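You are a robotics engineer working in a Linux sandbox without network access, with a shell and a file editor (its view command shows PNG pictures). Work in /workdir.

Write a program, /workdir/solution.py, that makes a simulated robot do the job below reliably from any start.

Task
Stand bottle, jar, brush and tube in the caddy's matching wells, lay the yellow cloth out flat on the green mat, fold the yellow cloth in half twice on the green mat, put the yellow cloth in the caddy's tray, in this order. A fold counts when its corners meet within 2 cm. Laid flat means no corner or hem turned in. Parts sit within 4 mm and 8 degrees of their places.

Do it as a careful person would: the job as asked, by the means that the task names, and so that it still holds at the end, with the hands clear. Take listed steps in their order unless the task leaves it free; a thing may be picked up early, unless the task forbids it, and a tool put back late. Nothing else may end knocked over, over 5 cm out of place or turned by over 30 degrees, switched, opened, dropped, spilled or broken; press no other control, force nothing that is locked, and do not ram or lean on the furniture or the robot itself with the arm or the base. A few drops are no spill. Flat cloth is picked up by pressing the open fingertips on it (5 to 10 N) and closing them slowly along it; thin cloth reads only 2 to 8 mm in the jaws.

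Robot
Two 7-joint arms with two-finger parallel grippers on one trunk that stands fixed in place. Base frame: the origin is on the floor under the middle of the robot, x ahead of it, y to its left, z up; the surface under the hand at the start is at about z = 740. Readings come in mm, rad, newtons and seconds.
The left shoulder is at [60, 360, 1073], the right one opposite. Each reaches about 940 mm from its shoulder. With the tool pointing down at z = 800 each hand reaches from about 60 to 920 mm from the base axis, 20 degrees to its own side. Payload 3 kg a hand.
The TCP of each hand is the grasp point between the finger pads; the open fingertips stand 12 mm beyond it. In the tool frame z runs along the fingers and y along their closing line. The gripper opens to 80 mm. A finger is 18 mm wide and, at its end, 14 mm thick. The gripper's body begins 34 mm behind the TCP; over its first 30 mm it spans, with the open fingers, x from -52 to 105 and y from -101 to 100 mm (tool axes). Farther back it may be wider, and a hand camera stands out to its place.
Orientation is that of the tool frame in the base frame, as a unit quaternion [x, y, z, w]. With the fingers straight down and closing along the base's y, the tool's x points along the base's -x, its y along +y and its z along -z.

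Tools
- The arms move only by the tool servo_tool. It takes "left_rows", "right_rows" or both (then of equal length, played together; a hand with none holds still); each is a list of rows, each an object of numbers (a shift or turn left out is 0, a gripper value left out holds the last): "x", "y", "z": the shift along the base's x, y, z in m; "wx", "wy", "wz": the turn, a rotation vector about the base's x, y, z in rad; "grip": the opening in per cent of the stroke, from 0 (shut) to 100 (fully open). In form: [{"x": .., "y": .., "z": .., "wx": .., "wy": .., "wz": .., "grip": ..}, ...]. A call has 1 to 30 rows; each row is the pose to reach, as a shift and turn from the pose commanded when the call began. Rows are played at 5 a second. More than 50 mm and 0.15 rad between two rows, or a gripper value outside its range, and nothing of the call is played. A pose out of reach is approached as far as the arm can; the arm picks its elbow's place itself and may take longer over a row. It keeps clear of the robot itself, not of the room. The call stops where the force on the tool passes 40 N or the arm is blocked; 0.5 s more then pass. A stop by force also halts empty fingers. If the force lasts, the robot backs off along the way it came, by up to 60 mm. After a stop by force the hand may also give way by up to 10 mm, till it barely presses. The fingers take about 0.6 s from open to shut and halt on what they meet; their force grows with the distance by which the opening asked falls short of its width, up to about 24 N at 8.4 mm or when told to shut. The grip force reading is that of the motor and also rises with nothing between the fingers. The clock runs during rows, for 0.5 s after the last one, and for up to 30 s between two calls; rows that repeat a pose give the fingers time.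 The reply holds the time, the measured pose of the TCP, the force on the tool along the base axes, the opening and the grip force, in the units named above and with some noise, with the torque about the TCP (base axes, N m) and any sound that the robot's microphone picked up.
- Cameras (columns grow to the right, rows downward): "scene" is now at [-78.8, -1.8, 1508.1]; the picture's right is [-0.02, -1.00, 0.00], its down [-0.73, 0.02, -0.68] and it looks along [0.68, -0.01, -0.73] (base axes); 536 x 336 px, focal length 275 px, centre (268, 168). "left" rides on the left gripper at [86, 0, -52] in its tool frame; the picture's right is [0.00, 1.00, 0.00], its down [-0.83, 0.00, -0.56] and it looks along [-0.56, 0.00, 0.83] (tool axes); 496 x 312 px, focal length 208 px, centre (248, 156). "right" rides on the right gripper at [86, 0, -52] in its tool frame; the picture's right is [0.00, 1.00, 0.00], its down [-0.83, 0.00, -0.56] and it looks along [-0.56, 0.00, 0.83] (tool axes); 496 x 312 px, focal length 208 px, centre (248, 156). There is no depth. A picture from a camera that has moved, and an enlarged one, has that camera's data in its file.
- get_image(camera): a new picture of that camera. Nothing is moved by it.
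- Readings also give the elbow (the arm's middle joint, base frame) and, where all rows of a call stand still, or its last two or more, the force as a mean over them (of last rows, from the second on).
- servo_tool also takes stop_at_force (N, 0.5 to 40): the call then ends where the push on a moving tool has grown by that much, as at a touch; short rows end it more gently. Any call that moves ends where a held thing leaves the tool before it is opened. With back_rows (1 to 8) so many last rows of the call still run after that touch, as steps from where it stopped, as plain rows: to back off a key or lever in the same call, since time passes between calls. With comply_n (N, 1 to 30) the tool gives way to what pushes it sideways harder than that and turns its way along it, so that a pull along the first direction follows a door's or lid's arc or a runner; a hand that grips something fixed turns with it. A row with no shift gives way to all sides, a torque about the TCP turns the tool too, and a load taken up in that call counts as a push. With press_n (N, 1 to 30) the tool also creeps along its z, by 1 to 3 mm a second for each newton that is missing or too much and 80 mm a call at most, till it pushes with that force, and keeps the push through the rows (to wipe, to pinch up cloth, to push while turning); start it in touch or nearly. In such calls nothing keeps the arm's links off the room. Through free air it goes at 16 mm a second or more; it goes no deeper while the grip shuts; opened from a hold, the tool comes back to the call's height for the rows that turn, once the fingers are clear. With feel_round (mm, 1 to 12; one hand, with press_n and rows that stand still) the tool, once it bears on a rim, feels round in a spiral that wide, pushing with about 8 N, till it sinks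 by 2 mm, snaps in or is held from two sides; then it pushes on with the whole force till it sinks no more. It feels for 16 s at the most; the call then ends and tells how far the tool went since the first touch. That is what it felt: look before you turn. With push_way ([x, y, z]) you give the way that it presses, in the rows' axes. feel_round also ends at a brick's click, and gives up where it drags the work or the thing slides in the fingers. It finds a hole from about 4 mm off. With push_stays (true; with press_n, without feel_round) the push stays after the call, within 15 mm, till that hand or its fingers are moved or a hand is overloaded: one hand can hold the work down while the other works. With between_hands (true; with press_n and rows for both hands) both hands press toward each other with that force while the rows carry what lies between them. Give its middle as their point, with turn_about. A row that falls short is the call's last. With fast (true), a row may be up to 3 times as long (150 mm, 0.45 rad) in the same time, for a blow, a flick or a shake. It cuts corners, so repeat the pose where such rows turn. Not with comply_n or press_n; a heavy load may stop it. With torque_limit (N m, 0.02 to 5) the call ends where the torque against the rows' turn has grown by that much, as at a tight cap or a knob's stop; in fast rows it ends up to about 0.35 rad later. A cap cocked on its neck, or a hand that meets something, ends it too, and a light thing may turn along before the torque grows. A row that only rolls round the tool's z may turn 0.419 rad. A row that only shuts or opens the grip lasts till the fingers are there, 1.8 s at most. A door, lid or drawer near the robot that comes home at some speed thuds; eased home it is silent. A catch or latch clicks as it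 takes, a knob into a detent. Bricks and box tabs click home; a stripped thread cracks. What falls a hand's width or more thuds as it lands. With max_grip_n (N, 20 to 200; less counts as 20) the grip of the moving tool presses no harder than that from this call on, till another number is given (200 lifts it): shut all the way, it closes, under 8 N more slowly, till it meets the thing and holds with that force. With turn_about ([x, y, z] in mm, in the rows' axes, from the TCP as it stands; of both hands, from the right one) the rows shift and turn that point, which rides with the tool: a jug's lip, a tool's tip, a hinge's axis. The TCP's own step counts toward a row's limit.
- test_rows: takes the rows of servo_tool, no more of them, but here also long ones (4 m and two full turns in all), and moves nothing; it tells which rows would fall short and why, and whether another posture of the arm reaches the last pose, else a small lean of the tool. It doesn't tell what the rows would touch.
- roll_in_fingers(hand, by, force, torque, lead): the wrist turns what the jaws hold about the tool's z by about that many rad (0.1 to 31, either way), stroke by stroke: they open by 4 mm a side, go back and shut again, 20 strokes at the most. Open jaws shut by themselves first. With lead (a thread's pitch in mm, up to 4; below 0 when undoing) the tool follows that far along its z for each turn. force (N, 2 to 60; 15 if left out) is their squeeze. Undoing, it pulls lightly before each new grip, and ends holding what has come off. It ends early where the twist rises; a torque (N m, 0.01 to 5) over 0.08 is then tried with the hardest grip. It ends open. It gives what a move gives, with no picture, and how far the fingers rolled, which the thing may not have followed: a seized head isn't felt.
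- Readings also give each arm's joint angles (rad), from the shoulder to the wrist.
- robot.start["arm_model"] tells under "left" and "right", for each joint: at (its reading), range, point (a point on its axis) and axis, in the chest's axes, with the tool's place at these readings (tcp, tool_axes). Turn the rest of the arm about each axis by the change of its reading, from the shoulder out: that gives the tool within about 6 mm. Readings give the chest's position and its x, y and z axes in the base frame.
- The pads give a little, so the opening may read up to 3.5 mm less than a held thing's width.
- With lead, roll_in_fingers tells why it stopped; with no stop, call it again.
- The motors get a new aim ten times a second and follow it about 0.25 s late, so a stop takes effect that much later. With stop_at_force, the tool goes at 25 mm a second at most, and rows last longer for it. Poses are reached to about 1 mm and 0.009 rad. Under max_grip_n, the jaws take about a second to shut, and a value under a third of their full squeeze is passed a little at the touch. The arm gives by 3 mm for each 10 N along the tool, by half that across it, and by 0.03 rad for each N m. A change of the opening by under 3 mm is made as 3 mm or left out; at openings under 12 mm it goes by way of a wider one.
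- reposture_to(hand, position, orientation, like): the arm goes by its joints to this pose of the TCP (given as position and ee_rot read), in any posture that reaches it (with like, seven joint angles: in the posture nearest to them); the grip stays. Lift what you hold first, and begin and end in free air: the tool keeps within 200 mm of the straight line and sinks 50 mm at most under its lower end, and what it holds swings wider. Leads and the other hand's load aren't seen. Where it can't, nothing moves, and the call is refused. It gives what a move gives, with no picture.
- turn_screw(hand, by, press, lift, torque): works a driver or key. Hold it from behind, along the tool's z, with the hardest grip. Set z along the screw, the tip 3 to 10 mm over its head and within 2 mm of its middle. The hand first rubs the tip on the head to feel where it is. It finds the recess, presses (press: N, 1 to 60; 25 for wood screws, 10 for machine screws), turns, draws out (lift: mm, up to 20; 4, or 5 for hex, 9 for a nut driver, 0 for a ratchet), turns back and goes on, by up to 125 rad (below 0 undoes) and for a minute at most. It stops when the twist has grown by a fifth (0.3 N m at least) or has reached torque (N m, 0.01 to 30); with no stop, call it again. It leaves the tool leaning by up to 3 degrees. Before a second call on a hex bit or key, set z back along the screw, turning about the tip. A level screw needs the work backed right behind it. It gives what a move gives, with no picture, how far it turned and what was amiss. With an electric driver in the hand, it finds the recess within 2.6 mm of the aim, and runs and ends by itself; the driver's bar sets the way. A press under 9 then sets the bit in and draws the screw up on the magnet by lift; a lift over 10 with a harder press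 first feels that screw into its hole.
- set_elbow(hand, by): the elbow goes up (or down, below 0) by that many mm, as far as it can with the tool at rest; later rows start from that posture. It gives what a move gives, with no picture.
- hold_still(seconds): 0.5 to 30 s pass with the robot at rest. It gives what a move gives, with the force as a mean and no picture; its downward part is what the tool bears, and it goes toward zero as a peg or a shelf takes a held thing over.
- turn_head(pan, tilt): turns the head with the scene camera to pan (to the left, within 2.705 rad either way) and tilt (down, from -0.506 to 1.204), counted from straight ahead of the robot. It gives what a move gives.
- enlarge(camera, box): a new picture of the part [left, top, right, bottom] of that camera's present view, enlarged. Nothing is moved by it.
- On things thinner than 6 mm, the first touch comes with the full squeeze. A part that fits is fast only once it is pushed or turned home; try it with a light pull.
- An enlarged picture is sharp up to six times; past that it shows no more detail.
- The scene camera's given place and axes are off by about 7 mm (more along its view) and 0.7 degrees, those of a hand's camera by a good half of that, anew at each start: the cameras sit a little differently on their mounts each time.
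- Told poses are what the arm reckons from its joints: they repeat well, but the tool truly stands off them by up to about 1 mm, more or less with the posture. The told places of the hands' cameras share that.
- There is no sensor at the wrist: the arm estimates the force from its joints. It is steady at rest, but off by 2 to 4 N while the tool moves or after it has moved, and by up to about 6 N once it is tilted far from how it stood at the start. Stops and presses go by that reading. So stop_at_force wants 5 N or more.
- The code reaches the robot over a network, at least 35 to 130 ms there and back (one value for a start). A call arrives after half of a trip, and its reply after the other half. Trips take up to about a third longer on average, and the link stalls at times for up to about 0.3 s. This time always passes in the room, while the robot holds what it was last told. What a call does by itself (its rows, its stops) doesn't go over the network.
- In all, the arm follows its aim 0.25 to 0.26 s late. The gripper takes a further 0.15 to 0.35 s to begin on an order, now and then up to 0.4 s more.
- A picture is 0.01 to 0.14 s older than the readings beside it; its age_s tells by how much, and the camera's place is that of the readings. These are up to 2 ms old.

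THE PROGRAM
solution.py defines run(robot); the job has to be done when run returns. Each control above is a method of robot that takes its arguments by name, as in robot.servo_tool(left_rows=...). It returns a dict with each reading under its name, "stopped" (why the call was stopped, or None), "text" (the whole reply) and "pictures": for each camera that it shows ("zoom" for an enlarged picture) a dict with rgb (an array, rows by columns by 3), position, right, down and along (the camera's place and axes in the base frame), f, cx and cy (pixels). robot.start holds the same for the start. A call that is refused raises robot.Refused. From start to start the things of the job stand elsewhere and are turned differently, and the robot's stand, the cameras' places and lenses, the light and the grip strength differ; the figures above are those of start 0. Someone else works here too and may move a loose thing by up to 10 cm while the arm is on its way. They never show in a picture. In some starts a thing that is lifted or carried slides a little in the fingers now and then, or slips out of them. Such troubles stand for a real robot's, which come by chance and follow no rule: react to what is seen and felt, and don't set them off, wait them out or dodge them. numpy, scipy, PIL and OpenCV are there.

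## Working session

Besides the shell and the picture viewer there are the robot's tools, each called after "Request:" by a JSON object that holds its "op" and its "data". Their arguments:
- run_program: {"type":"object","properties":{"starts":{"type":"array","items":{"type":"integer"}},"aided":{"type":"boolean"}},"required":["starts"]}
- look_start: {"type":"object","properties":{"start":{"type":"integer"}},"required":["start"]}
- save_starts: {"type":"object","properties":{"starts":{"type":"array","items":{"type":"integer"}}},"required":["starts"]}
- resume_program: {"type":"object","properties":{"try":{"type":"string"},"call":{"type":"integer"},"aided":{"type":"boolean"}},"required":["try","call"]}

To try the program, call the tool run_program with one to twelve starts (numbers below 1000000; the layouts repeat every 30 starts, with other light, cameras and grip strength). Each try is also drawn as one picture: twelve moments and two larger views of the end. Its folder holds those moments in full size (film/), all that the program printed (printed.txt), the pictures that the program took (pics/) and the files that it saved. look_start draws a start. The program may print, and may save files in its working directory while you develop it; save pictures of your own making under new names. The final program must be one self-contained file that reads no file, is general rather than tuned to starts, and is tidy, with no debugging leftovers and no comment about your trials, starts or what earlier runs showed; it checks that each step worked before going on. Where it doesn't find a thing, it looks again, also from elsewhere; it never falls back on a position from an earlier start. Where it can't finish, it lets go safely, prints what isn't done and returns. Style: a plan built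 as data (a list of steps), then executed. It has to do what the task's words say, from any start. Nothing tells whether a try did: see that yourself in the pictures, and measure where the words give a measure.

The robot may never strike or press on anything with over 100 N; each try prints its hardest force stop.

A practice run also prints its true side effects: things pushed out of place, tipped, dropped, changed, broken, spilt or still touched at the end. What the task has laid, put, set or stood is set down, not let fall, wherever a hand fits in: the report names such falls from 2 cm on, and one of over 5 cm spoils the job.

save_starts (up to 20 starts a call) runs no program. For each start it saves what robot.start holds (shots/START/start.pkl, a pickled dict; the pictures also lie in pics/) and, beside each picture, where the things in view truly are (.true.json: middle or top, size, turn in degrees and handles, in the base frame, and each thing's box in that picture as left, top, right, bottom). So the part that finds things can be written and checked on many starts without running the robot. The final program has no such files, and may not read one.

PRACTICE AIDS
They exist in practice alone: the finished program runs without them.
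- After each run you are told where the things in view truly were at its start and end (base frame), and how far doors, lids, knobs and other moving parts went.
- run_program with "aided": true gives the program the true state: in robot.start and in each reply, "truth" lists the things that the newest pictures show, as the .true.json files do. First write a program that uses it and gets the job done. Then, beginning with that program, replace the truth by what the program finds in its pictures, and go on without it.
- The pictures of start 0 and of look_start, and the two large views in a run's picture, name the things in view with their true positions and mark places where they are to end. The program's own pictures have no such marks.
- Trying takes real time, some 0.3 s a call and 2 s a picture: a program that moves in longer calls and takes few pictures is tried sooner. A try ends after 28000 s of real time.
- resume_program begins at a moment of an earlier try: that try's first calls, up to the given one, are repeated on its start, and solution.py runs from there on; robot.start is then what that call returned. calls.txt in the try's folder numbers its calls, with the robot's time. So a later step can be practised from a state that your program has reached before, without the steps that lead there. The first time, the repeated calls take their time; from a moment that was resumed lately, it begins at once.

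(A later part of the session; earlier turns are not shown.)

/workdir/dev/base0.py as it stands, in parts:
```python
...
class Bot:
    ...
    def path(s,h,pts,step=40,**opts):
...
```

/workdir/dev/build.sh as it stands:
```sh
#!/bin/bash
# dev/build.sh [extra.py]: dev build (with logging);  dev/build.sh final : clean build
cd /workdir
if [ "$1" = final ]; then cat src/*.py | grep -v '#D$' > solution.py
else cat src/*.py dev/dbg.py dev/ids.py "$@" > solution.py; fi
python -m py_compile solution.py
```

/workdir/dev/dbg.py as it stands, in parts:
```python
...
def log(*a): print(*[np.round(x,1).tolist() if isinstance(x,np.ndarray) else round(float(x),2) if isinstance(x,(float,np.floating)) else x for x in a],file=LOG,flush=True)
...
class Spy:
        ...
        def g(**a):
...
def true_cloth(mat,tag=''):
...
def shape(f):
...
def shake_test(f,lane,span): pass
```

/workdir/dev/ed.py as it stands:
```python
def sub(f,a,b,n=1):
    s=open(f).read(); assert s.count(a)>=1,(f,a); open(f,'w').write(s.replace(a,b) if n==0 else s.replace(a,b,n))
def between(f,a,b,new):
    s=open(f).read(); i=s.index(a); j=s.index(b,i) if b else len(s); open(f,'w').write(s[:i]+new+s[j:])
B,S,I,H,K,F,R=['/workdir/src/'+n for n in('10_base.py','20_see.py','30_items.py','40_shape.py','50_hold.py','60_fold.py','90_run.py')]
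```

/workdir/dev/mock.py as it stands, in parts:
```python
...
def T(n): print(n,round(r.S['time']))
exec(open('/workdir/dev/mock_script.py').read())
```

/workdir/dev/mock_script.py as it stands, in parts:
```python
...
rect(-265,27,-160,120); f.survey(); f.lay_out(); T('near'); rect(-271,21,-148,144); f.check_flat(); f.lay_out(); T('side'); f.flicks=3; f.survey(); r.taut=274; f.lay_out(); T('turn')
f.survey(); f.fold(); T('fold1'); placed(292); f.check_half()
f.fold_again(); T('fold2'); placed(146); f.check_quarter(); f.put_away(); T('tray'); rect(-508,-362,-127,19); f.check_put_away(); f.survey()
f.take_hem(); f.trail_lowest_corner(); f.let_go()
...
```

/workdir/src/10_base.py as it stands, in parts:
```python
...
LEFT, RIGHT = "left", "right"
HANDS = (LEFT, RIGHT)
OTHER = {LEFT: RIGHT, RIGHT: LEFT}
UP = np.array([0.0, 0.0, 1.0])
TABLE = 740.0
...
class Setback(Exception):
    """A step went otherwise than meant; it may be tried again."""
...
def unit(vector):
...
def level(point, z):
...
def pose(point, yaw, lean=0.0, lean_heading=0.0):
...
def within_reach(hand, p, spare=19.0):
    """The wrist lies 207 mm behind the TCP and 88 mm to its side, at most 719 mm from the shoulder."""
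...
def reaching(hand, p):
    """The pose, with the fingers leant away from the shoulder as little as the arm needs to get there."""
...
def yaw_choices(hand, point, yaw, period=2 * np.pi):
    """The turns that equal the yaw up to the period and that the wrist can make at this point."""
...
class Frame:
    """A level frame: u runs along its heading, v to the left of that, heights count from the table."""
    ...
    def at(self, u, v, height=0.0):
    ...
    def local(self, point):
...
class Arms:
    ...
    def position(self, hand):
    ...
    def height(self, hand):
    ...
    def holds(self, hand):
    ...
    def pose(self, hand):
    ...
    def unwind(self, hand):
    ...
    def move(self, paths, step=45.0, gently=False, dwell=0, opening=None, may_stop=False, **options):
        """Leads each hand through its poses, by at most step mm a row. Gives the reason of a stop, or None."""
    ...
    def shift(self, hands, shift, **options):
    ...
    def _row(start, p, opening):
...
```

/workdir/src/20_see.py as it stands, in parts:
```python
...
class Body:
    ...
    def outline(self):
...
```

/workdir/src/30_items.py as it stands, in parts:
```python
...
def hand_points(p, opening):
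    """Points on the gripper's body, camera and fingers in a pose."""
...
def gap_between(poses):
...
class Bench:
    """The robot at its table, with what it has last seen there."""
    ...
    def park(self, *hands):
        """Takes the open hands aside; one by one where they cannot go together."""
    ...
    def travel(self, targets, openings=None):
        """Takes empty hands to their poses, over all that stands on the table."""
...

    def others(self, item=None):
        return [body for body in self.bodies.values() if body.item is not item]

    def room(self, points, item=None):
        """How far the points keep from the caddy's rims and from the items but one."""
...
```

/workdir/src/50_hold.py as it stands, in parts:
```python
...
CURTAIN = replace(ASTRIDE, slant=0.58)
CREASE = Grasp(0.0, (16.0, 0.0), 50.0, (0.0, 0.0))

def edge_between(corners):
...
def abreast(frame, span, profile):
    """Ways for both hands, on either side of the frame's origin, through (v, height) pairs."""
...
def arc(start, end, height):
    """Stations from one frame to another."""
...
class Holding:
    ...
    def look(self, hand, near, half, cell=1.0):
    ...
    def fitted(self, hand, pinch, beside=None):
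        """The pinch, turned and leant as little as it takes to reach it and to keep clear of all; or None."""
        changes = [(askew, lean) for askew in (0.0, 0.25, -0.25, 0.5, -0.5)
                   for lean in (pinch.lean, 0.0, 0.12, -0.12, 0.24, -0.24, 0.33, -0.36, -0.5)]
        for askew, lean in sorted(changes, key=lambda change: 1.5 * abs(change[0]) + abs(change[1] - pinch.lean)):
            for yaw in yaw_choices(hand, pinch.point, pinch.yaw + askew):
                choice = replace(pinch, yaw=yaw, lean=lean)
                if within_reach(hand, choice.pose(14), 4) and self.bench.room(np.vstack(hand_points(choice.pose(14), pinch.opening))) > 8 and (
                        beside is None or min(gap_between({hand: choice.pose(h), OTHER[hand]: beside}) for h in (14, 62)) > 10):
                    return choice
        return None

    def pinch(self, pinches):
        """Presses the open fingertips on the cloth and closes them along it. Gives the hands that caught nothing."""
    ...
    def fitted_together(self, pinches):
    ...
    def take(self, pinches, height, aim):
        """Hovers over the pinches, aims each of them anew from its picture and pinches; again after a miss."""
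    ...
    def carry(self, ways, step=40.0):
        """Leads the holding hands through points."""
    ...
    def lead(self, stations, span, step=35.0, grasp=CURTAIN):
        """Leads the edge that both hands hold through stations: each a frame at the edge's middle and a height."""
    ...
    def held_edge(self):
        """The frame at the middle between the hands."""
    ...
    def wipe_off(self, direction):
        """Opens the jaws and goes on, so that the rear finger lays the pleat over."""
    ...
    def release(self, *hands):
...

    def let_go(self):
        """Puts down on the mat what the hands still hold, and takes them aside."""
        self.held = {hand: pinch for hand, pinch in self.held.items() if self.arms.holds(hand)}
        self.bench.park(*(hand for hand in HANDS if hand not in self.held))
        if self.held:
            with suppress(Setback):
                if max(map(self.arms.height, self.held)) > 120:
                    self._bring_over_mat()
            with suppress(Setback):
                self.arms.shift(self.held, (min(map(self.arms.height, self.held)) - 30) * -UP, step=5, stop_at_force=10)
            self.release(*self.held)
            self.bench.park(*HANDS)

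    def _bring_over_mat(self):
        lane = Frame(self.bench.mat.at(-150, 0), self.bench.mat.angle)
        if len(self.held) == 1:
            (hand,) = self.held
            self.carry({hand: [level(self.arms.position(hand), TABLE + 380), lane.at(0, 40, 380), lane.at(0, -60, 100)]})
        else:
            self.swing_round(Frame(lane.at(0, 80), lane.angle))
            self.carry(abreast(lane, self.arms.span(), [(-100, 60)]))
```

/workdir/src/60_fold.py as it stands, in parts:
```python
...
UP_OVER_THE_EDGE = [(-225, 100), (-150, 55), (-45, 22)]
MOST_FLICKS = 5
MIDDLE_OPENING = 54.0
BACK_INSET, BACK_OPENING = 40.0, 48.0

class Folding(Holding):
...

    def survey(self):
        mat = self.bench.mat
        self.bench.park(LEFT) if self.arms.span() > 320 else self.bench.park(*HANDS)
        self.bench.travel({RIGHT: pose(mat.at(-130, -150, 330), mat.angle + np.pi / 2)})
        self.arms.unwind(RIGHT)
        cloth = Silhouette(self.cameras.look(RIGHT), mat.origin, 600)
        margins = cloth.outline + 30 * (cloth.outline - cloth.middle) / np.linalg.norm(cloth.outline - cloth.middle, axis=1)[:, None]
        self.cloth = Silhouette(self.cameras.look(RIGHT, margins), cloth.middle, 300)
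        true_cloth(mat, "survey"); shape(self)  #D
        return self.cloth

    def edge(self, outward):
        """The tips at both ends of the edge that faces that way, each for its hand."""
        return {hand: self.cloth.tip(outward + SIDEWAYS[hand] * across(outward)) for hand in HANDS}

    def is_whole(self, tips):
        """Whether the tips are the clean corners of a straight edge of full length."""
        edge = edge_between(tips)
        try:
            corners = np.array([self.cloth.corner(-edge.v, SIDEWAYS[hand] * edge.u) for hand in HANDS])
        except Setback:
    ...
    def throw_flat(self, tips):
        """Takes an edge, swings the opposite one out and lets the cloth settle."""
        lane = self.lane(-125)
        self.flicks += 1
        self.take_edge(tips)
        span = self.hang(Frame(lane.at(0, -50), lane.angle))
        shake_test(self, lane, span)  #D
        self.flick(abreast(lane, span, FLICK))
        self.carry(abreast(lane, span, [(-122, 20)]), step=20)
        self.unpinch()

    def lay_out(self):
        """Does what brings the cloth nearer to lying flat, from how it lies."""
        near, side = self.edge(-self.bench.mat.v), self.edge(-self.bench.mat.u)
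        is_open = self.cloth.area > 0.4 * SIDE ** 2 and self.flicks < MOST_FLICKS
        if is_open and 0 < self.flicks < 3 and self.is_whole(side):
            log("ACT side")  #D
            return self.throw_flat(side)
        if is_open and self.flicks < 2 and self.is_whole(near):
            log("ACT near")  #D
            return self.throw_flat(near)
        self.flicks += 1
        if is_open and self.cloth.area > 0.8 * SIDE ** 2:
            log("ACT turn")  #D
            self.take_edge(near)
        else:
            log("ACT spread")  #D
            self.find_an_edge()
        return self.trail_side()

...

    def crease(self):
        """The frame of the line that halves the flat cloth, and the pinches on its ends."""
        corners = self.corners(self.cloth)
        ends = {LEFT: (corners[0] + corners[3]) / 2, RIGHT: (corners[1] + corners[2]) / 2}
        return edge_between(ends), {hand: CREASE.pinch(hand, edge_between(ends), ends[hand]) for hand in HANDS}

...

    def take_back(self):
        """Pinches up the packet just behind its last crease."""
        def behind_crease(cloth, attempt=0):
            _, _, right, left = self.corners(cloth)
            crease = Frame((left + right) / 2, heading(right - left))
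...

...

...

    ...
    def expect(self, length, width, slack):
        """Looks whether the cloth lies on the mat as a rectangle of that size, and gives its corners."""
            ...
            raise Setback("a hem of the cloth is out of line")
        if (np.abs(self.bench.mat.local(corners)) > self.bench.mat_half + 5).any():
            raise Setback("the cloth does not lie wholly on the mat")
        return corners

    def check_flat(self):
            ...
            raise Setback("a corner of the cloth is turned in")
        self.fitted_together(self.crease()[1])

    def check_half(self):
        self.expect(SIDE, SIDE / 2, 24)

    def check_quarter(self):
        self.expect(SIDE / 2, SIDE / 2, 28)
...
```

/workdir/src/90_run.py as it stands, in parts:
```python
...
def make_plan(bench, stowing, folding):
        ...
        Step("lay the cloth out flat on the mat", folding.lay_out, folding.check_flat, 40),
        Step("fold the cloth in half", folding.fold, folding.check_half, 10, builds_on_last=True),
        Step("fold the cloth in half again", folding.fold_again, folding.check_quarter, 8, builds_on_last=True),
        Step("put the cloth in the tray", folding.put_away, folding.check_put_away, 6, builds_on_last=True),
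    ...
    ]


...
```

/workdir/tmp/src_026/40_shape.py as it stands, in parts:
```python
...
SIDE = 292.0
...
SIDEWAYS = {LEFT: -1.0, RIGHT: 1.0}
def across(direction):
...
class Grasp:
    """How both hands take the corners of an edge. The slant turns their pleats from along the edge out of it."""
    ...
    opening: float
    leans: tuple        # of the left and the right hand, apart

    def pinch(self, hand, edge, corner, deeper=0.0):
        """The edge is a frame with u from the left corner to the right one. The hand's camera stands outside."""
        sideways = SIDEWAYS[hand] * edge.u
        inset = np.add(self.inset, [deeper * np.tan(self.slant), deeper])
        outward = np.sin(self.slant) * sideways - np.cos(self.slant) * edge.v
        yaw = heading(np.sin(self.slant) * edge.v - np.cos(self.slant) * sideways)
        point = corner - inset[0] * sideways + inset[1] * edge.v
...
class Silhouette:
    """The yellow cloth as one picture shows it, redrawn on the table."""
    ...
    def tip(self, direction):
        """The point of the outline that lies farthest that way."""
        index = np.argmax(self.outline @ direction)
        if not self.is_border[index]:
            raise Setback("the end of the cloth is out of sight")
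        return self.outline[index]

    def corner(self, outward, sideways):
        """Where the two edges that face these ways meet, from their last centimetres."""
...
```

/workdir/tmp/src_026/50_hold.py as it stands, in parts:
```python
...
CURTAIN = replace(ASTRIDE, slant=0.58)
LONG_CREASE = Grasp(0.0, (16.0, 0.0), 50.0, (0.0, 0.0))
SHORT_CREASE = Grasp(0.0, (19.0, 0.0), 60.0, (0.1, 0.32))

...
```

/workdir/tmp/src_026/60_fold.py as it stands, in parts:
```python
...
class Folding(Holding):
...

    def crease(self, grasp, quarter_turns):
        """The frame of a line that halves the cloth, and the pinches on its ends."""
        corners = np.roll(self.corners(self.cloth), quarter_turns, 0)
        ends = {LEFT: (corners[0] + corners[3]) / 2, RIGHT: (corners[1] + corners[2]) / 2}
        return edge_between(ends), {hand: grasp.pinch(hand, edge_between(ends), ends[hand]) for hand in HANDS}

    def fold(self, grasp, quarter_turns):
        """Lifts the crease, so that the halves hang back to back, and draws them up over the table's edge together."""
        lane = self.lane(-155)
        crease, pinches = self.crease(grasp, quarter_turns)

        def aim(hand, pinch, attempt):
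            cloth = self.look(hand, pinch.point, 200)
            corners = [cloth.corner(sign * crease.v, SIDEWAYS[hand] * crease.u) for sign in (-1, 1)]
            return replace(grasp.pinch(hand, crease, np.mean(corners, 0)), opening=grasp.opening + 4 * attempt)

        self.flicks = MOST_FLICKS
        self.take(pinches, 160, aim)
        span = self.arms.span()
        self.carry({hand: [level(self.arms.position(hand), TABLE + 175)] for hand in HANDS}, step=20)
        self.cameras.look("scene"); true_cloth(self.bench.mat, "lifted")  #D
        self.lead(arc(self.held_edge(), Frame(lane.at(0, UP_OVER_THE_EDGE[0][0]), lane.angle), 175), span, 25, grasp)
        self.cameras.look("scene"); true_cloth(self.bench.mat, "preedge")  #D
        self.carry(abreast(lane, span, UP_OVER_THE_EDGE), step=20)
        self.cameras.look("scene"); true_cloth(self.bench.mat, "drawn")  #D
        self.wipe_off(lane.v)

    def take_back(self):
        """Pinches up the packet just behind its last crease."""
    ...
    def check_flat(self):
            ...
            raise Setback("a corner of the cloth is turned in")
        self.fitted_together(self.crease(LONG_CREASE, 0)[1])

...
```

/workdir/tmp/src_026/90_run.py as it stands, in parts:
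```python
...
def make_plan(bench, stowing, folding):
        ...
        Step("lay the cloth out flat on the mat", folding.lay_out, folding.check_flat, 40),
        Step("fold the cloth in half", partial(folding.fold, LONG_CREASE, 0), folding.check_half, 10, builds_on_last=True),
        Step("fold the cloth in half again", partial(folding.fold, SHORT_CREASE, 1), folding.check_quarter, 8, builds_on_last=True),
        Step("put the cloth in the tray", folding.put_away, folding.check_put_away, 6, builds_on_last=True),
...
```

```bash
cd /workdir
python - <<'E'
import sys; sys.path.insert(0,'/workdir/dev')
from ed import *
between(F,'    def crease(self):','    def take_back(self):','''    def crease(self, grasp, quarter_turns):
        """The frame of a line that halves the cloth, and the pinches on its ends."""
        corners = np.roll(self.corners(self.cloth), quarter_turns, 0)
        ends = {LEFT: (corners[0] + corners[3]) / 2, RIGHT: (corners[1] + corners[2]) / 2}
        return edge_between(ends), {hand: grasp.pinch(hand, edge_between(ends), ends[hand]) for hand in HANDS}

    def fold(self, grasp, quarter_turns):
        """Lifts the crease, so that the halves hang back to back, and draws them up over the table's edge together."""
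        lane = self.lane(-158)
        crease, pinches = self.crease(grasp, quarter_turns)

        def aim(hand, pinch, attempt):
            cloth = self.look(hand, pinch.point, 200)
            corners = [cloth.corner(sign * crease.v, SIDEWAYS[hand] * crease.u) for sign in (-1, 1)]
            return replace(grasp.pinch(hand, crease, np.mean(corners, 0)), opening=grasp.opening + 3 * attempt)

        self.flicks = MOST_FLICKS
        self.take(pinches, 160, aim)
        span = self.arms.span()
        self.carry({hand: [level(self.arms.position(hand), TABLE + 175)] for hand in HANDS}, step=20)
        self.cameras.look("scene"); true_cloth(self.bench.mat, "lifted")  #D
        self.lead(arc(self.held_edge(), Frame(lane.at(0, UP_OVER_THE_EDGE[0][0]), lane.angle), 175), span, 25, grasp)
        self.cameras.look("scene"); true_cloth(self.bench.mat, "preedge")  #D
        self.carry(abreast(lane, span, UP_OVER_THE_EDGE), step=20)
        self.cameras.look("scene"); true_cloth(self.bench.mat, "drawn")  #D
        self.wipe_off(lane.v)

''')
sub(F,'self.fitted_together(self.crease()[1])','self.fitted_together(self.crease(LONG_CREASE, 0)[1])')
sub(F,'''        self.expect(SIDE, SIDE / 2, 24)
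''','''        self.expect(SIDE, SIDE / 2, 24)
        self.fitted_together(self.crease(SHORT_CREASE, 1)[1])
''')
sub(F,'MIDDLE_OPENING = 54.0\n','')
sub(F,'self.bench.mat_half + 5','self.bench.mat_half + 12')
sub(F,'        shake_test(self, lane, span)  #D\n','')
sub(K,'CREASE = Grasp(0.0, (16.0, 0.0), 50.0, (0.0, 0.0))','''LONG_CREASE = Grasp(0.0, (16.0, 0.0), 50.0, (0.0, 0.0))
SHORT_CREASE = Grasp(0.0, (13.0, 0.0), 70.0, (0.1, 0.36))''')
sub(R,'folding.fold_again','partial(folding.fold, SHORT_CREASE, 1)')
sub(R,'folding.fold, folding.check_half','partial(folding.fold, LONG_CREASE, 0), folding.check_half')
between(K,'    def let_go(self):',None,'''    def let_go(self):
        """Puts down on the mat what the hands still hold, and takes them aside."""
        self.held = {hand: pinch for hand, pinch in self.held.items() if self.arms.holds(hand)}
        if self.held and not all(self._is_low_over_mat(hand) for hand in self.held):
            self._bring_over_mat(RIGHT if RIGHT in self.held else LEFT)
        if self.held:
            with suppress(Setback):
                self.arms.shift(self.held, (min(map(self.arms.height, self.held)) - 30) * -UP, step=5, stop_at_force=10)
            self.release(*self.held)
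        self.bench.park(*HANDS)

    def _is_low_over_mat(self, hand):
        return self.arms.height(hand) < 70 and self.bench.is_over_mat(self.arms.position(hand))

    def _bring_over_mat(self, hand):
        mat = self.bench.mat
        if OTHER[hand] in self.held:
            self.release(OTHER[hand])
        with suppress(Setback):
            self.bench.park(OTHER[hand])
        for attempt in range(3):
            with suppress(Setback):
                self.held[hand].lean = 0.0
                self.carry({hand: [level(self.arms.position(hand), TABLE + 380 - 60 * attempt), mat.at(-170, 20, 300)]})
                self.carry({hand: [mat.at(-170, -40, 60)]})
            if self._is_low_over_mat(hand) or not self.arms.holds(hand):
                return
''')
sub(I,'    def others(self, item=None):','''    def is_over_mat(self, points, margin=0.0):
        return bool((np.abs(self.mat.local(points)) < self.mat_half + margin).all())

    def others(self, item=None):''')
sub(F,'if (np.abs(self.bench.mat.local(corners)) > self.bench.mat_half + 12).any():','if not self.bench.is_over_mat(corners, 12):')
sub(K,'''                if within_reach(hand, choice.pose(14), 4) and self.bench.room(np.vstack(hand_points(choice.pose(14), pinch.opening))) > 8 and (
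                        beside is None or min(gap_between({hand: choice.pose(h), OTHER[hand]: beside}) for h in (14, 62)) > 10):
                    return choice
        return None
''','''                if self._is_feasible(hand, choice, beside):
                    return choice
        return None

    def _is_feasible(self, hand, pinch, beside):
        body, fingers = hand_points(pinch.pose(14), pinch.opening)
        return (within_reach(hand, pinch.pose(14), 4) and self.bench.room(np.vstack([body, fingers])) > 8
                and self.bench.mat.local(pinch.point)[1] > -self.bench.mat_half[1]
                and (beside is None or min(gap_between({hand: pinch.pose(h), OTHER[hand]: beside}) for h in (14, 62)) > 12))
''')
between(F,'    def survey(self):','    def edge(self, outward):','''    def survey(self):
        """Looks for the cloth from above the mat, and from further along it where it does not show whole."""
        mat, sights = self.bench.mat, []
        self.bench.park(LEFT) if self.arms.span() > 320 else self.bench.park(*HANDS)
        for u, v in ((-130, -150), (-330, -150), (70, -120), (-130, -20), (-330, 0)):
            self.bench.travel({RIGHT: reaching(RIGHT, pose(mat.at(u, v, 330), mat.angle + np.pi / 2))})
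            self.arms.unwind(RIGHT)
            with suppress(Setback):
                rough = Silhouette(self.cameras.look(RIGHT), mat.origin, 700)
                margins = rough.outline + 30 * unit(rough.outline - rough.middle)
                sights.append(Silhouette(self.cameras.look(RIGHT, margins), rough.middle, 300))
                if sights[-1].is_border.all():
                    break
        if not sights:
            raise Setback("the cloth is not in sight")
        self.cloth = max(sights, key=lambda cloth: (cloth.is_border.all(), cloth.area))
        true_cloth(mat, "survey"); shape(self)  #D
        return self.cloth

''')
sub(F,'''        near, side = self.edge(-self.bench.mat.v), self.edge(-self.bench.mat.u)
        is_open = self.cloth.area > 0.4 * SIDE ** 2 and self.flicks < MOST_FLICKS
''','''        near, side = self.edge(-self.bench.mat.v), self.edge(-self.bench.mat.u)
        is_open = self.cloth.area > 0.4 * SIDE ** 2 and self.flicks < MOST_FLICKS
''')
sub(H,'''        index = np.argmax(self.outline @ direction)
        if not self.is_border[index]:
            raise Setback("the end of the cloth is out of sight")
        return self.outline[index]
''','''        index = np.argmax(self.outline @ direction)
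        if not self.is_border[index]:
            raise Setback("the end of the cloth is out of sight")
        return self.outline[index]
''')
sub(F,'''        return {hand: self.cloth.tip(outward + SIDEWAYS[hand] * across(outward)) for hand in HANDS}
''','''        outline = self.cloth.outline
        return {hand: outline[np.argmax(outline @ (outward + SIDEWAYS[hand] * across(outward)))] for hand in HANDS}
''')
E
cat >> dev/dbg.py <<'E'
SKIP=()
def trimmed(plan,bench,folding):
    DBG['bench']=bench
    for s in plan:
        if any(s.name.startswith(k) if k[-1]!='$' else s.name==k[:-1] for k in SKIP):
            def once(s=s,act=s.act): s.act=act
            s.act=once
    return [s for s in plan if (ITEMS_TOO or 'well' not in s.name) and (CLOTH_TOO or 'cloth' not in s.name)]
E
grep -n "def survey_caddy" -A32 src/30_items.py; grep -n "def check" -A14 src/30_items.py;  grep -n "def stand" -A22 src/30_items.py; grep -n "def restore" -A12 src/30_items.py; head -5 runs/031_start9/calls.txt; grep -E "\b37[3-9]\.[0-9]" runs/031_start9/calls.txt | cut -c1-100
```

```text
148:    def survey_caddy(self):
149-        """Finds the caddy and the items anew; looks around for what shows badly, and closely at what has strayed."""
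150-        self.bodies, sightings, doubtful = {}, [], ITEMS
151-        for place in ((0, 45), (0, 300), (220, 120), (-100, 200)):
152-            views = self.views_of(self.caddy.at(*place), 240)
153-            if not sightings:
154-                self.caddy = find_caddy(views[1], self.caddy.origin)
155-            sightings += [self._sight(item, views, self.caddy.at(*place), 300) for item in doubtful]
156-            best = {body.item: body for body in sorted(sightings, key=lambda body: body.score)}
157-            doubtful = [item for item in ITEMS if best[item].score < GOOD_SCORE]
158-            if not doubtful:
159-                break
160-        for item, body in best.items():
161-            if not body.stands or apart(body.foot, self.caddy.origin) > 220:
162-                best[item] = self._sight(item, self.views_of(body.middle, 170), body.middle, 120)
163-            if best[item].score < LEAST_SCORE:
164-                raise Setback(f"the {item.name} is not in sight")
165-        self.bodies = best
166-
167-    def _sight(self, item, views, near, half):
168-        well = self.caddy.at(*item.well, FLOOR)
169-        return Body(item, well, UP) if Finder(item.top, views).fills(well) else Finder(item, views).anywhere(near, half)
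170-
171-
172-# ---------------------------------------------------------------- standing the items in their wells
173-
174-OVER_RIMS = RIM + 15.0
175-MOST_ROLLS = 4
176-FREE_TABLE = ((0, 330), (-80, 330), (-80, 390), (0, 390), (110, 300))
177-
178-
179-class Stowing:
180-    """Moves the items into their wells, with the left hand. What has fallen over is first stood up on the table."""
191:    def check(self, last):
192-        self.bench.survey_caddy()
193-        for item in ITEMS[:ITEMS.index(last) + 1]:
194-            if not self.is_stowed(item):
195-                raise Setback(f"the {item.name} does not stand in its well")
196-
197-    def restore(self):
198-        """Sees to the first item that has left its well, if there is one."""
199-        self.bench.survey_caddy()
200-        for item in ITEMS:
201-            if not self.is_stowed(item):
202-                return self.stand(item)
203-
204-    def stand(self, item):
205-        """Does what brings the item nearer to its well, from how all items stand or lie."""
204:    def stand(self, item):
205-        """Does what brings the item nearer to its well, from how all items stand or lie."""
206-        if not self.bench.bodies:
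207-            self.bench.survey_caddy()
208-        fallen = [body for body in self.bench.others() if not body.stands]
209-        try:
210-            if fallen:
211-                self._get_out(max(fallen, key=lambda body: body.middle[2]))
212-            elif not self.is_stowed(item):
213-                self._stow(item)
214-        except Exception:
215-            if self.arms.holds(LEFT):
216-                self._lower(shifted(self.arms.pose(LEFT), (14 - self.arms.height(LEFT)) * UP))
217-            raise
218-        finally:
219-            self._release()
220-        if self.arms.is_twisted(LEFT):
221-            self.bench.park(LEFT)
222-
223-    def _stow(self, item):
224-        bench, foot = self.bench, self.bench.bodies[item].foot
225-        attitude = self._attitude(item, foot)
226-        if attitude is None:
197:    def restore(self):
198-        """Sees to the first item that has left its well, if there is one."""
199-        self.bench.survey_caddy()
200-        for item in ITEMS:
201-            if not self.is_stowed(item):
202-                return self.stand(item)
203-
204-    def stand(self, item):
205-        """Does what brings the item nearer to its well, from how all items stand or lie."""
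206-        if not self.bench.bodies:
207-            self.bench.survey_caddy()
208-        fallen = [body for body in self.bench.others() if not body.stands]
209-        try:
1 2.1 s servo_tool
2 2.2 s get_image
3 4.5 s servo_tool
4 4.6 s get_image
5 5.6 s servo_tool
214 373.5 s servo_tool
215 375.1 s reposture_to
216 375.1 s get_image
217 375.6 s get_image
218 375.7 s enlarge
```

```bash
cd /workdir; cat >> dev/dbg.py <<'E'
FROM=None; TRIES=1
def trimmed(plan,bench,folding):
    DBG['bench']=bench
    if FROM:
        i=[s.name for s in plan].index(FROM); rest=[replace(s,tries=TRIES,builds_on_last=False) for s in plan[i:-1]]
        return [plan[0],plan[5]]+rest
    return [s for s in plan if (ITEMS_TOO or 'well' not in s.name) and (CLOTH_TOO or 'cloth' not in s.name)]
E
cat > dev/x_fold2.py <<'E'
FROM='fold the cloth in half again'
def start_id(robot): return 0
E
sed -i 's/f.fold()/f.fold(LONG_CREASE,0)/; s/f.fold_again()/f.fold(SHORT_CREASE,1)/' dev/mock_script.py; dev/build.sh dev/x_fold2.py; python dev/mock.py; python dev/mock.py 0 70;  for s in 7 17 2; do t=$(grep "DONE.*in half$" runs/031_start$s/log.txt | head -1 | cut -d' ' -f2); echo $s $t; awk -v t=$t '$2>t-0.3 && $2<t+1.5' runs/031_start$s/calls.txt; done
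```

```text
spread 71
near 102
side 135
turn 165
fold1 195
fold2 228
tray 259
letgo2 330
spread 71
near 103
side 136
turn 167
fold1 197
fold2 229
tray 261
letgo2 331
7 443.0
255 443.0 s servo_tool
256 443.1 s get_image
257 443.6 s get_image
258 443.6 s enlarge
17 502.9
306 502.9 s servo_tool
307 502.9 s get_image
308 503.4 s get_image
309 503.4 s enlarge
2 476.3
259 476.3 s servo_tool
260 476.4 s get_image
261 476.9 s get_image
262 476.9 s enlarge
```

Request:
{"op": "resume_program", "data": {"try": "031_start9", "call": 218, "aided": true}}

```text
start 9: the program ran to its end; ended at 459 s after 49 calls; force stops 0; side effects: none; picture: runs/033_start9/film.png
truly, at the start (base frame, mm): alcohol bottle middle [477.0, 152.0, 788.0], turned -45.0 degrees; flux jar middle [481.0, 7.0, 765.0], turned -45.0 degrees; dusting brush middle [407.0, 74.0, 783.0], turned -45.0 degrees; swab tube middle [548.0, 81.0, 778.0], turned -45.0 degrees; yellow cloth middle [819.0, -204.0, 758.0], its own corners [[892.0, -138.0, 741.0], [866.0, -225.0, 741.0], [788.0, -258.0, 744.0], [729.0, -131.0, 741.0]], 21% lying open; green mat top [827.0, -191.0, 740.0], turned -45.0 degrees; caddy's tray top [481.0, 78.0, 744.0], turned -45.0 degrees; cleaning caddy middle [506.0, 103.0, 751.0], turned -45.0 degrees
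truly, at the end (base frame, mm): alcohol bottle middle [523.0, 238.0, 788.0], turned -45.0 degrees; flux jar middle [569.0, 192.0, 765.0], turned -45.0 degrees; dusting brush middle [612.0, 151.0, 783.0], turned -45.0 degrees; swab tube middle [649.0, 116.0, 778.0], turned -44.0 degrees; yellow cloth middle [660.0, -83.0, 756.0], its own corners [[736.0, -129.0, 741.0], [695.0, -141.0, 741.0], [732.0, -108.0, 745.0], [720.0, -112.0, 743.0]], 16% lying open; green mat top [827.0, -191.0, 740.0], turned -45.0 degrees; caddy's tray top [481.0, 78.0, 744.0], turned -45.0 degrees; cleaning caddy middle [505.0, 102.0, 751.0], turned -45.0 degrees
Not done: fold the cloth in half again; put the cloth in the tray
```

```bash
cd /workdir; ls runs | tail -3; grep -v -E "^(error|mat|caddy| fills|VARIANT)" runs/033*/log.txt | cut -c1-250
```

```text
032_start8
032_start9
033_start9
DONE 395.9 find the mat, the caddy and the items
  TRUE survey #11 [[-306, -164, 4], [-297, -169, 6], [-11, -165, 2], [-13, -165, 1]] 0.49 12.0
 shape [[-306.0, -171.0], [-8.0, -171.0], [-7.0, -24.0], [-302.0, -22.0]] sides [298.0, 147.0, 295.0, 149.0] stray 6 gaps [7.0, 6.0, 0.0, 2.0] trueoff [7.0, 7.0, 141.0, 142.0] meet [3.0, 11.0, 284.0, 286.0, 293.0, 296.0] area 445
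DONE 404.8 find the cloth
  TRUE aim #12 [[-306, -164, 4], [-297, -169, 6], [-11, -165, 2], [-13, -165, 1]] 0.49 12.0
  TRUE aim #13 [[-306, -164, 4], [-297, -169, 6], [-11, -165, 2], [-13, -165, 1]] 0.49 12.0
TEXT 415.9 left hand out of reach, approached as far as the arm can: row 5 (row 5: the arm would meet the other arm; short by 4.0 mm and 0.0 rad)
  TRUE pinched #14 [[-283, -159, 4], [-274, -162, 7], [-43, -168, 2], [-46, -170, 1]] 0.41 37.0
 pinch left 424.2 [-156.9, -40.4] 70.0 lean 0.1 z 15.1 w 3.6 41.0 OK
 pinch right 424.2 [-158.1, -156.8] 70.0 lean 0.36 z 17.1 w 4.0 40.9 OK
  TRUE lifted #15 [[-163, -151, 28], [-167, -162, 46], [-152, -167, 50], [-164, -162, 46]] 0.07 190.0
TEXT 430.1 left hand out of reach, approached as far as the arm can: row 12 (row 12: the arm would meet the other arm; short by 12.0 mm and 0.087 rad)
SETBACK 430.1 fold the cloth in half : an arm fell short of its aim ['fold', 'lead', 'move']
 unwound left 439.3 [-0.3, -0.5, 0.2, 2.6, 0.1, 1.0, -0.2]
  TRUE survey #17 [[-111, -18, 1], [-132, -56, 1], [-129, -6, 5], [-134, -18, 3]] 0.16 50.0
 shape [[-296.0, -76.0], [-159.0, -89.0], [-105.0, -19.0], [-206.0, 45.0]] sides [138.0, 88.0, 120.0, 151.0] stray 17 gaps [10.0, 0.0, 5.0, 13.0] trueoff [166.0, 43.0, 6.0, 93.0] meet [13.0, 22.0, 23.0, 38.0, 43.0, 50.0] area 139
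SETBACK 455.7 fold the cloth in half : the sides of the cloth measure 88, 120, 138, 151 mm ['check_quarter', 'expect']
```

```bash
cd /workdir; cat > dev/x_gap.py <<'E'
def run(robot):
    robot=Spy(robot); b=Bench(robot); a=b.arms; m=Frame(np.array([827,-191.]),-np.pi/4); b.park(*HANDS)
    def poses(mid,phi,span,ll,lr):
        e=Frame(m.at(*mid[:2]),m.angle+phi); g=Grasp(0.,(0.,0.),70.,(ll,lr))
        P={h:g.pinch(h,e,e.at(SIDEWAYS[h]*span/2,0)) for h in HANDS}
        for h,p in P.items(): p.yaw=yaw_choices(h,p.point,p.yaw)[0]
        return {h:p.pose(mid[2]) for h,p in P.items()}
    first=True
    for mid,phi in (((-160,-100,42),-90),((-160,-150,175),-68),((-160,-170,175),-45),((-160,-200,175),-22),((-160,-225,175),0),((-160,-45,60),0)):
        a.move(poses((mid[0]-20,mid[1],175),np.radians(phi),190,.1,.3))
        out=[]
        for ll,lr in ((0,0),(.1,.36),(.3,.36),(.1,.55),(.3,.55),(.45,.45),(-.1,.55)):
            spans=np.arange(200,55,-5)
            rows={h:[a._row(a.pose(h),poses(mid,np.radians(phi),s,ll,lr)[h],70) for s in spans] for h in HANDS}
            t=robot.test_rows(left_rows=rows[LEFT],right_rows=rows[RIGHT])['text']
            if first: log(t[:900]); first=False
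            import re
            k=[int(x) for x in re.findall(r'rows? (\d+)[^;()]*?meet',t)]
            s=spans[min(k)-1] if k else 0
            out.append(f"{ll},{lr}:{s}"+(f"(g{gap_between(poses(mid,np.radians(phi),s,ll,lr)):.0f})" if s else ''))
            open('texts.txt','a').write(f"{phi} {ll} {lr} {t}\n")
        log(phi,*out)
E
dev/build.sh dev/x_gap.py
```

```text
(no output)
```

Request:
{"op": "run_program", "data": {"starts": [9], "aided": true}}

```text
start 9: the program ran to its end; ended at 19 s after 49 calls; force stops 0; side effects: none; picture: runs/034_start9/film.png
truly, at the start (base frame, mm): alcohol bottle middle [477.0, 152.0, 788.0], turned -45.0 degrees; flux jar middle [481.0, 7.0, 765.0], turned -45.0 degrees; dusting brush middle [407.0, 74.0, 783.0], turned -45.0 degrees; swab tube middle [548.0, 81.0, 778.0], turned -45.0 degrees; yellow cloth middle [819.0, -204.0, 758.0], its own corners [[892.0, -138.0, 741.0], [866.0, -225.0, 741.0], [788.0, -258.0, 744.0], [729.0, -131.0, 741.0]], 21% lying open; green mat top [827.0, -191.0, 740.0], turned -45.0 degrees; caddy's tray top [481.0, 78.0, 744.0], turned -45.0 degrees; cleaning caddy middle [506.0, 103.0, 751.0], turned -45.0 degrees
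truly, at the end (base frame, mm): alcohol bottle middle [477.0, 152.0, 788.0], turned -45.0 degrees; flux jar middle [481.0, 7.0, 765.0], turned -45.0 degrees; dusting brush middle [407.0, 74.0, 783.0], turned -45.0 degrees; swab tube middle [548.0, 81.0, 778.0], turned -45.0 degrees; yellow cloth middle [819.0, -204.0, 758.0], its own corners [[892.0, -138.0, 741.0], [866.0, -225.0, 741.0], [788.0, -258.0, 744.0], [729.0, -131.0, 741.0]], 21% lying open; green mat top [827.0, -191.0, 740.0], turned -45.0 degrees; caddy's tray top [481.0, 78.0, 744.0], turned -45.0 degrees; cleaning caddy middle [506.0, 103.0, 751.0], turned -45.0 degrees
```

```bash
cd /workdir; cat runs/034*/log.txt | cut -c1-900
```

```text
every row is in reach
-90 0,0:0 0.1,0.36:0 0.3,0.36:0 0.1,0.55:0 0.3,0.55:0 0.45,0.45:0 -0.1,0.55:0
-68 0,0:0 0.1,0.36:0 0.3,0.36:0 0.1,0.55:0 0.3,0.55:0 0.45,0.45:0 -0.1,0.55:0
-45 0,0:0 0.1,0.36:0 0.3,0.36:0 0.1,0.55:0 0.3,0.55:0 0.45,0.45:0 -0.1,0.55:0
-22 0,0:0 0.1,0.36:0 0.3,0.36:0 0.1,0.55:0 0.3,0.55:0 0.45,0.45:0 -0.1,0.55:0
0 0,0:0 0.1,0.36:0 0.3,0.36:0 0.1,0.55:0 0.3,0.55:0 0.45,0.45:0 -0.1,0.55:0
0 0,0:200(g30) 0.1,0.36:0 0.3,0.36:0 0.1,0.55:0 0.3,0.55:0 0.45,0.45:0 -0.1,0.55:0
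```

```bash
cd /workdir; cut -c1-330 runs/034*/texts.txt | awk 'NR<3 || NR>33'
```

```text
-90 0 0 every row is in reach
-90 0.1 0.36 every row is in reach
0 0.45 0.45 every row is in reach
0 -0.1 0.55 every row is in reach
0 0 0 left hand would fall short: row 1 (row 1: the arm would meet the other arm; short by 11.0 mm and 0.017 rad; another posture of the arm reaches the last pose)
0 0.1 0.36 every row is in reach
0 0.3 0.36 every row is in reach
0 0.1 0.55 every row is in reach
0 0.3 0.55 every row is in reach
0 0.45 0.45 every row is in reach
0 -0.1 0.55 every row is in reach
```

```bash
cd /workdir; cat > dev/x_gap.py <<'E'
def run(robot):
    import re
    robot=Spy(robot); b=Bench(robot); a=b.arms; m=Frame(np.array([827,-191.]),-np.pi/4); b.park(*HANDS)
    def poses(mid,phi,span,ll,lr,dz=0):
        e=Frame(m.at(*mid[:2]),m.angle+phi); g=Grasp(0.,(0.,0.),70.,(ll,lr))
        P={h:g.pinch(h,e,e.at(60-span if h==LEFT else 60,0)) for h in HANDS}
        for h,p in P.items(): p.yaw=yaw_choices(h,p.point,p.yaw)[0]
        return {h:p.pose(mid[2]+dz*(h==LEFT)) for h,p in P.items()}
    for mid,phi in (((-160,-100,100),-90),((-160,-150,175),-68),((-160,-170,175),-45),((-160,-200,175),-22),((-160,-225,175),0),((-160,-45,100),0)):
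      for lr in (.15,.36,.55):
        a.move(poses(mid,np.radians(phi),190,.1,lr),opening=dict.fromkeys(HANDS,5))
        out=[]
        for ll,dz in ((0,0),(.1,0),(.3,0),(.45,0),(.1,20),(.1,-20)):
            spans=np.arange(190,70,-4)
            rows=[a._row(a.pose(LEFT),poses(mid,np.radians(phi),s,ll,lr,dz)[LEFT],5) for s in spans]
            t=robot.test_rows(left_rows=rows)['text']
            k=[int(x) for x in re.findall(r'row (\d+): the arm would meet',t)]
            s=spans[min(k)-1] if k else 0
            out.append(f"{ll},{dz}:{s}"+(f"(g{gap_between(poses(mid,np.radians(phi),s,ll,lr,dz)):.0f})" if s else ''))
            open('texts.txt','a').write(f"{phi} {ll} {lr} {t}\n")
        log(phi,lr,*out)
E
dev/build.sh dev/x_gap.py
```

```text
(no output)
```

Request:
{"op": "run_program", "data": {"starts": [9], "aided": true}}

```text
start 9: the program ran to its end; ended at 38 s after 127 calls; force stops 0; side effects: none; picture: runs/035_start9/film.png
truly, at the start (base frame, mm): alcohol bottle middle [477.0, 152.0, 788.0], turned -45.0 degrees; flux jar middle [481.0, 7.0, 765.0], turned -45.0 degrees; dusting brush middle [407.0, 74.0, 783.0], turned -45.0 degrees; swab tube middle [548.0, 81.0, 778.0], turned -45.0 degrees; yellow cloth middle [819.0, -204.0, 758.0], its own corners [[892.0, -138.0, 741.0], [866.0, -225.0, 741.0], [788.0, -258.0, 744.0], [729.0, -131.0, 741.0]], 21% lying open; green mat top [827.0, -191.0, 740.0], turned -45.0 degrees; caddy's tray top [481.0, 78.0, 744.0], turned -45.0 degrees; cleaning caddy middle [506.0, 103.0, 751.0], turned -45.0 degrees
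truly, at the end (base frame, mm): alcohol bottle middle [477.0, 152.0, 788.0], turned -45.0 degrees; flux jar middle [481.0, 7.0, 765.0], turned -45.0 degrees; dusting brush middle [407.0, 74.0, 783.0], turned -45.0 degrees; swab tube middle [548.0, 81.0, 778.0], turned -45.0 degrees; yellow cloth middle [819.0, -204.0, 758.0], its own corners [[892.0, -138.0, 741.0], [866.0, -225.0, 741.0], [788.0, -258.0, 744.0], [729.0, -131.0, 741.0]], 21% lying open; green mat top [827.0, -191.0, 740.0], turned -45.0 degrees; caddy's tray top [481.0, 78.0, 744.0], turned -45.0 degrees; cleaning caddy middle [506.0, 103.0, 751.0], turned -45.0 degrees
```

```bash
cd /workdir; cat runs/035*/log.txt | cut -c1-900; head -2 runs/035*/texts.txt | cut -c1-400
```

```text
-90 0.15 0,0:106(g3) 0.1,0:90(g-6) 0.3,0:74(g-5) 0.45,0:0 0.1,20:86(g-4) 0.1,-20:90(g-3)
-90 0.36 0,0:106(g9) 0.1,0:86(g-3) 0.3,0:0 0.45,0:0 0.1,20:78(g-3) 0.1,-20:82(g-7)
-90 0.55 0,0:106(g20) 0.1,0:86(g5) 0.3,0:74(g3) 0.45,0:0 0.1,20:78(g-4) 0.1,-20:82(g4)
-68 0.15 0,0:98(g-2) 0.1,0:78(g-11) 0.3,0:0 0.45,0:0 0.1,20:78(g-10) 0.1,-20:74(g-15)
-68 0.36 0,0:90(g-6) 0.1,0:0 0.3,0:0 0.45,0:0 0.1,20:0 0.1,-20:0
-68 0.55 0,0:0 0.1,0:0 0.3,0:0 0.45,0:0 0.1,20:0 0.1,-20:0
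-45 0.15 0,0:90(g-10) 0.1,0:0 0.3,0:0 0.45,0:0 0.1,20:0 0.1,-20:0
-45 0.36 0,0:90(g-6) 0.1,0:0 0.3,0:0 0.45,0:0 0.1,20:74(g-4) 0.1,-20:0
-45 0.55 0,0:0 0.1,0:0 0.3,0:0 0.45,0:0 0.1,20:0 0.1,-20:0
-22 0.15 0,0:150(g39) 0.1,0:130(g27) 0.3,0:90(g-0) 0.45,0:0 0.1,20:134(g34) 0.1,-20:130(g30)
-22 0.36 0,0:122(g25) 0.1,0:98(g7) 0.3,0:0 0.45,0:0 0.1,20:102(g11) 0.1,-20:94(g4)
-22 0.55 0,0:82(g-0) 0.1,0:0 0.3,0:0 0.45,0:0 0.1,20:0 0.1,-20:0
0 0.15 0,0:178(g29) 0.1,0:158(g30) 0.3,0:118(g25) 0.45,0:86(g2) 0.1,20:158(g28) 0.1,-20:154(g28)
0 0.36 0,0:134(g29) 0.1,0:110(g19) 0.3,0:0 0.45,0:0 0.1,20:114(g22) 0.1,-20:110(g20)
0 0.55 0,0:94(g9) 0.1,0:0 0.3,0:0 0.45,0:0 0.1,20:74(g-5) 0.1,-20:0
0 0.15 0,0:162(g28) 0.1,0:142(g29) 0.3,0:102(g9) 0.45,0:0 0.1,20:146(g31) 0.1,-20:142(g30)
0 0.36 0,0:126(g29) 0.1,0:106(g15) 0.3,0:0 0.45,0:0 0.1,20:106(g15) 0.1,-20:102(g12)
0 0.55 0,0:82(g-0) 0.1,0:0 0.3,0:0 0.45,0:0 0.1,20:0 0.1,-20:0
-90 0 0.15 left hand would fall short: row 22, 23, 24, 25, 26, 27, 28, 29, 30 (row 22: the arm would meet the other arm; short by 7.0 mm and 0.0 rad; no clear posture reaches the last pose from here; it does with the tool turned by [-0.262, 0.0, 0.0] rad about the base axes)
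-90 0.1 0.15 left hand would fall short: row 26, 27, 28, 29, 30 (row 26: the arm would meet the other arm; short by 4.0 mm and 0.0 rad; no clear posture reaches the last pose from here; it does with the tool turned by [-0.192, -0.192, 0.017] rad about the base axes)
```

```bash
cd /workdir; awk '$1>405 && $1<431' runs/033_start9/trace.txt | cut -c1-200; python dev/vc.py 033 3 500 9:12,14,15
```

```text
410.5 20  l [692.4, -110.7, 899.1] F[1.1, -1.0, 0.7] w60.1 g0.0 r [604.6, -196.3, 899.5] F[0.4, 1.0, 0.5] w60.1 g0.0 
413.6 6  l [688.6, -112.2, 782.9] F[0.0, 0.4, -0.4] w69.9 g0.0 r [605.3, -193.7, 782.2] F[1.0, 0.7, 0.6] w69.9 g0.0 
415.9 5 {'stop_at_force': 15} l [688.0, -111.7, 764.9] F[-0.3, -0.7, 1.2] w69.9 g0.1 r [604.6, -192.5, 762.0] F[0.0, 0.1, 1.2] w69.9 g0.0 
417.6 6 {'press_n': 10.0} l [687.9, -113.3, 755.1] F[-1.5, -0.1, 9.9] w69.9 g0.0 r [607.7, -190.5, 757.1] F[-0.5, -0.2, 8.1] w69.9 g0.0 
422.3 2 {'press_n': 10.0, 'max_grip_n': 20} l [688.0, -113.5, 755.1] F[0.1, 0.2, 11.0] w4.0 g22.3 r [608.8, -190.0, 757.0] F[1.1, 0.5, 10.7] w4.4 g22.1 
423.2 2  l [686.7, -113.1, 759.0] F[0.2, -1.7, 0.1] w4.0 g21.6 r [607.2, -189.9, 761.7] F[1.7, 1.1, -0.1] w4.4 g21.9 
424.2 2 {'max_grip_n': 200} l [686.5, -113.2, 759.1] F[0.4, -1.6, 0.5] w3.6 g41.0 r [607.2, -189.6, 761.8] F[0.7, 0.5, 0.0] w4.0 g40.9 
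427.0 11  l [686.7, -113.1, 915.1] F[-1.1, -1.3, 0.9] w3.6 g40.9 r [607.3, -189.6, 914.5] F[1.0, 1.4, 0.2] w4.0 g41.2 
430.1 15  l [547.5, -177.3, 915.9] F[1.5, -0.9, -0.5] w3.6 g41.1 r [598.1, -276.3, 915.8] F[0.2, -0.5, 1.5] w4.0 g40.9 
```

View /workdir/tmp/s.png

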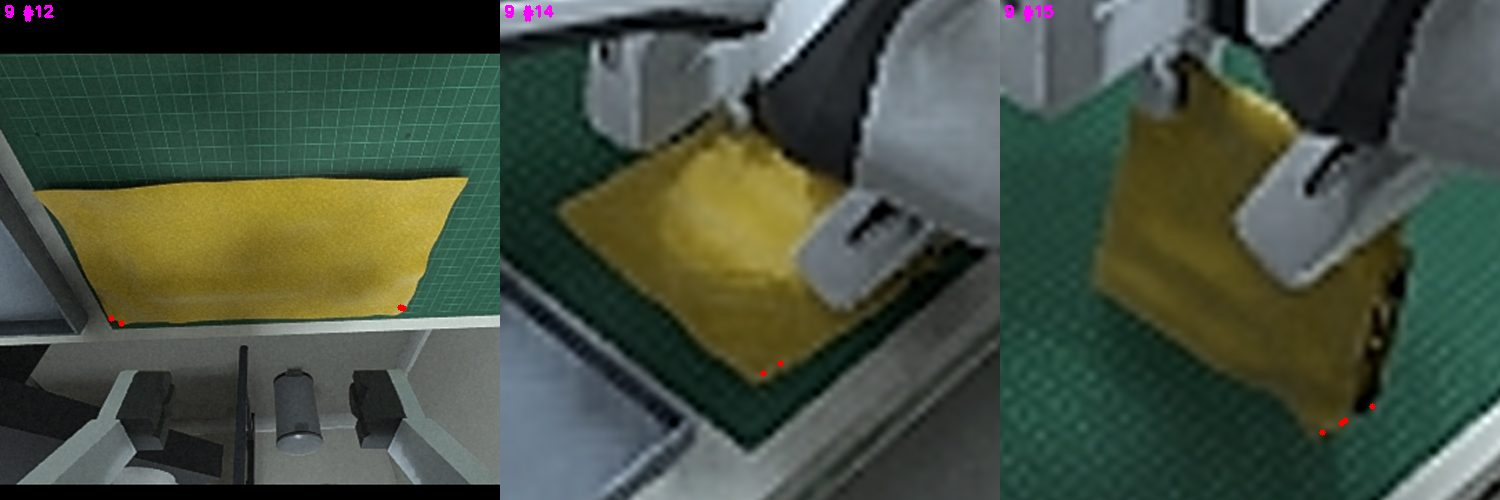

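```bash
cd /workdir; python - <<'E'
import sys; sys.path.insert(0,'/workdir/dev')
from ed import *
sub(F,'lane = self.lane(-158)','lane = self.lane(-161)')
sub(F,'175), span, 25, grasp)','175), span, 15, grasp.carried)')
sub(H,'''    leans: tuple        # of the left and the right hand, apart
''','''    leans: tuple        # of the left and the right hand, apart
    more_lean: tuple = (0.0, 0.0)

    @property
    def carried(self):
        """The grasp as it is while the hands turn about each other."""
        return replace(self, leans=np.add(self.leans, self.more_lean))
''')
sub(K,'70.0, (0.1, 0.36))','70.0, (0.1, 0.36), (0.12, 0.05))')
E
dev/build.sh dev/x_fold2.py; python dev/mock.py | tail -3
```

```text
fold2 230
tray 261
letgo2 332
```

Request:
{"op": "resume_program", "data": {"try": "031_start9", "call": 218, "aided": true}}

```text
start 9: the program ran to its end; ended at 507 s after 80 calls; force stops 0; side effects: none; picture: runs/036_start9/film.png
truly, at the start (base frame, mm): alcohol bottle middle [477.0, 152.0, 788.0], turned -45.0 degrees; flux jar middle [481.0, 7.0, 765.0], turned -45.0 degrees; dusting brush middle [407.0, 74.0, 783.0], turned -45.0 degrees; swab tube middle [548.0, 81.0, 778.0], turned -45.0 degrees; yellow cloth middle [819.0, -204.0, 758.0], its own corners [[892.0, -138.0, 741.0], [866.0, -225.0, 741.0], [788.0, -258.0, 744.0], [729.0, -131.0, 741.0]], 21% lying open; green mat top [827.0, -191.0, 740.0], turned -45.0 degrees; caddy's tray top [481.0, 78.0, 744.0], turned -45.0 degrees; cleaning caddy middle [506.0, 103.0, 751.0], turned -45.0 degrees
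truly, at the end (base frame, mm): alcohol bottle middle [523.0, 238.0, 788.0], turned -45.0 degrees; flux jar middle [569.0, 192.0, 765.0], turned -45.0 degrees; dusting brush middle [612.0, 151.0, 783.0], turned -45.0 degrees; swab tube middle [649.0, 116.0, 778.0], turned -44.0 degrees; yellow cloth middle [502.0, 45.0, 754.0], its own corners [[603.0, 12.0, 772.0], [545.0, 75.0, 755.0], [602.0, 29.0, 767.0], [606.0, 15.0, 767.0]], 28% lying open; green mat top [827.0, -191.0, 740.0], turned -45.0 degrees; caddy's tray top [481.0, 78.0, 744.0], turned -45.0 degrees; cleaning caddy middle [505.0, 103.0, 751.0], turned -45.0 degrees
Not done: put the cloth in the tray
```

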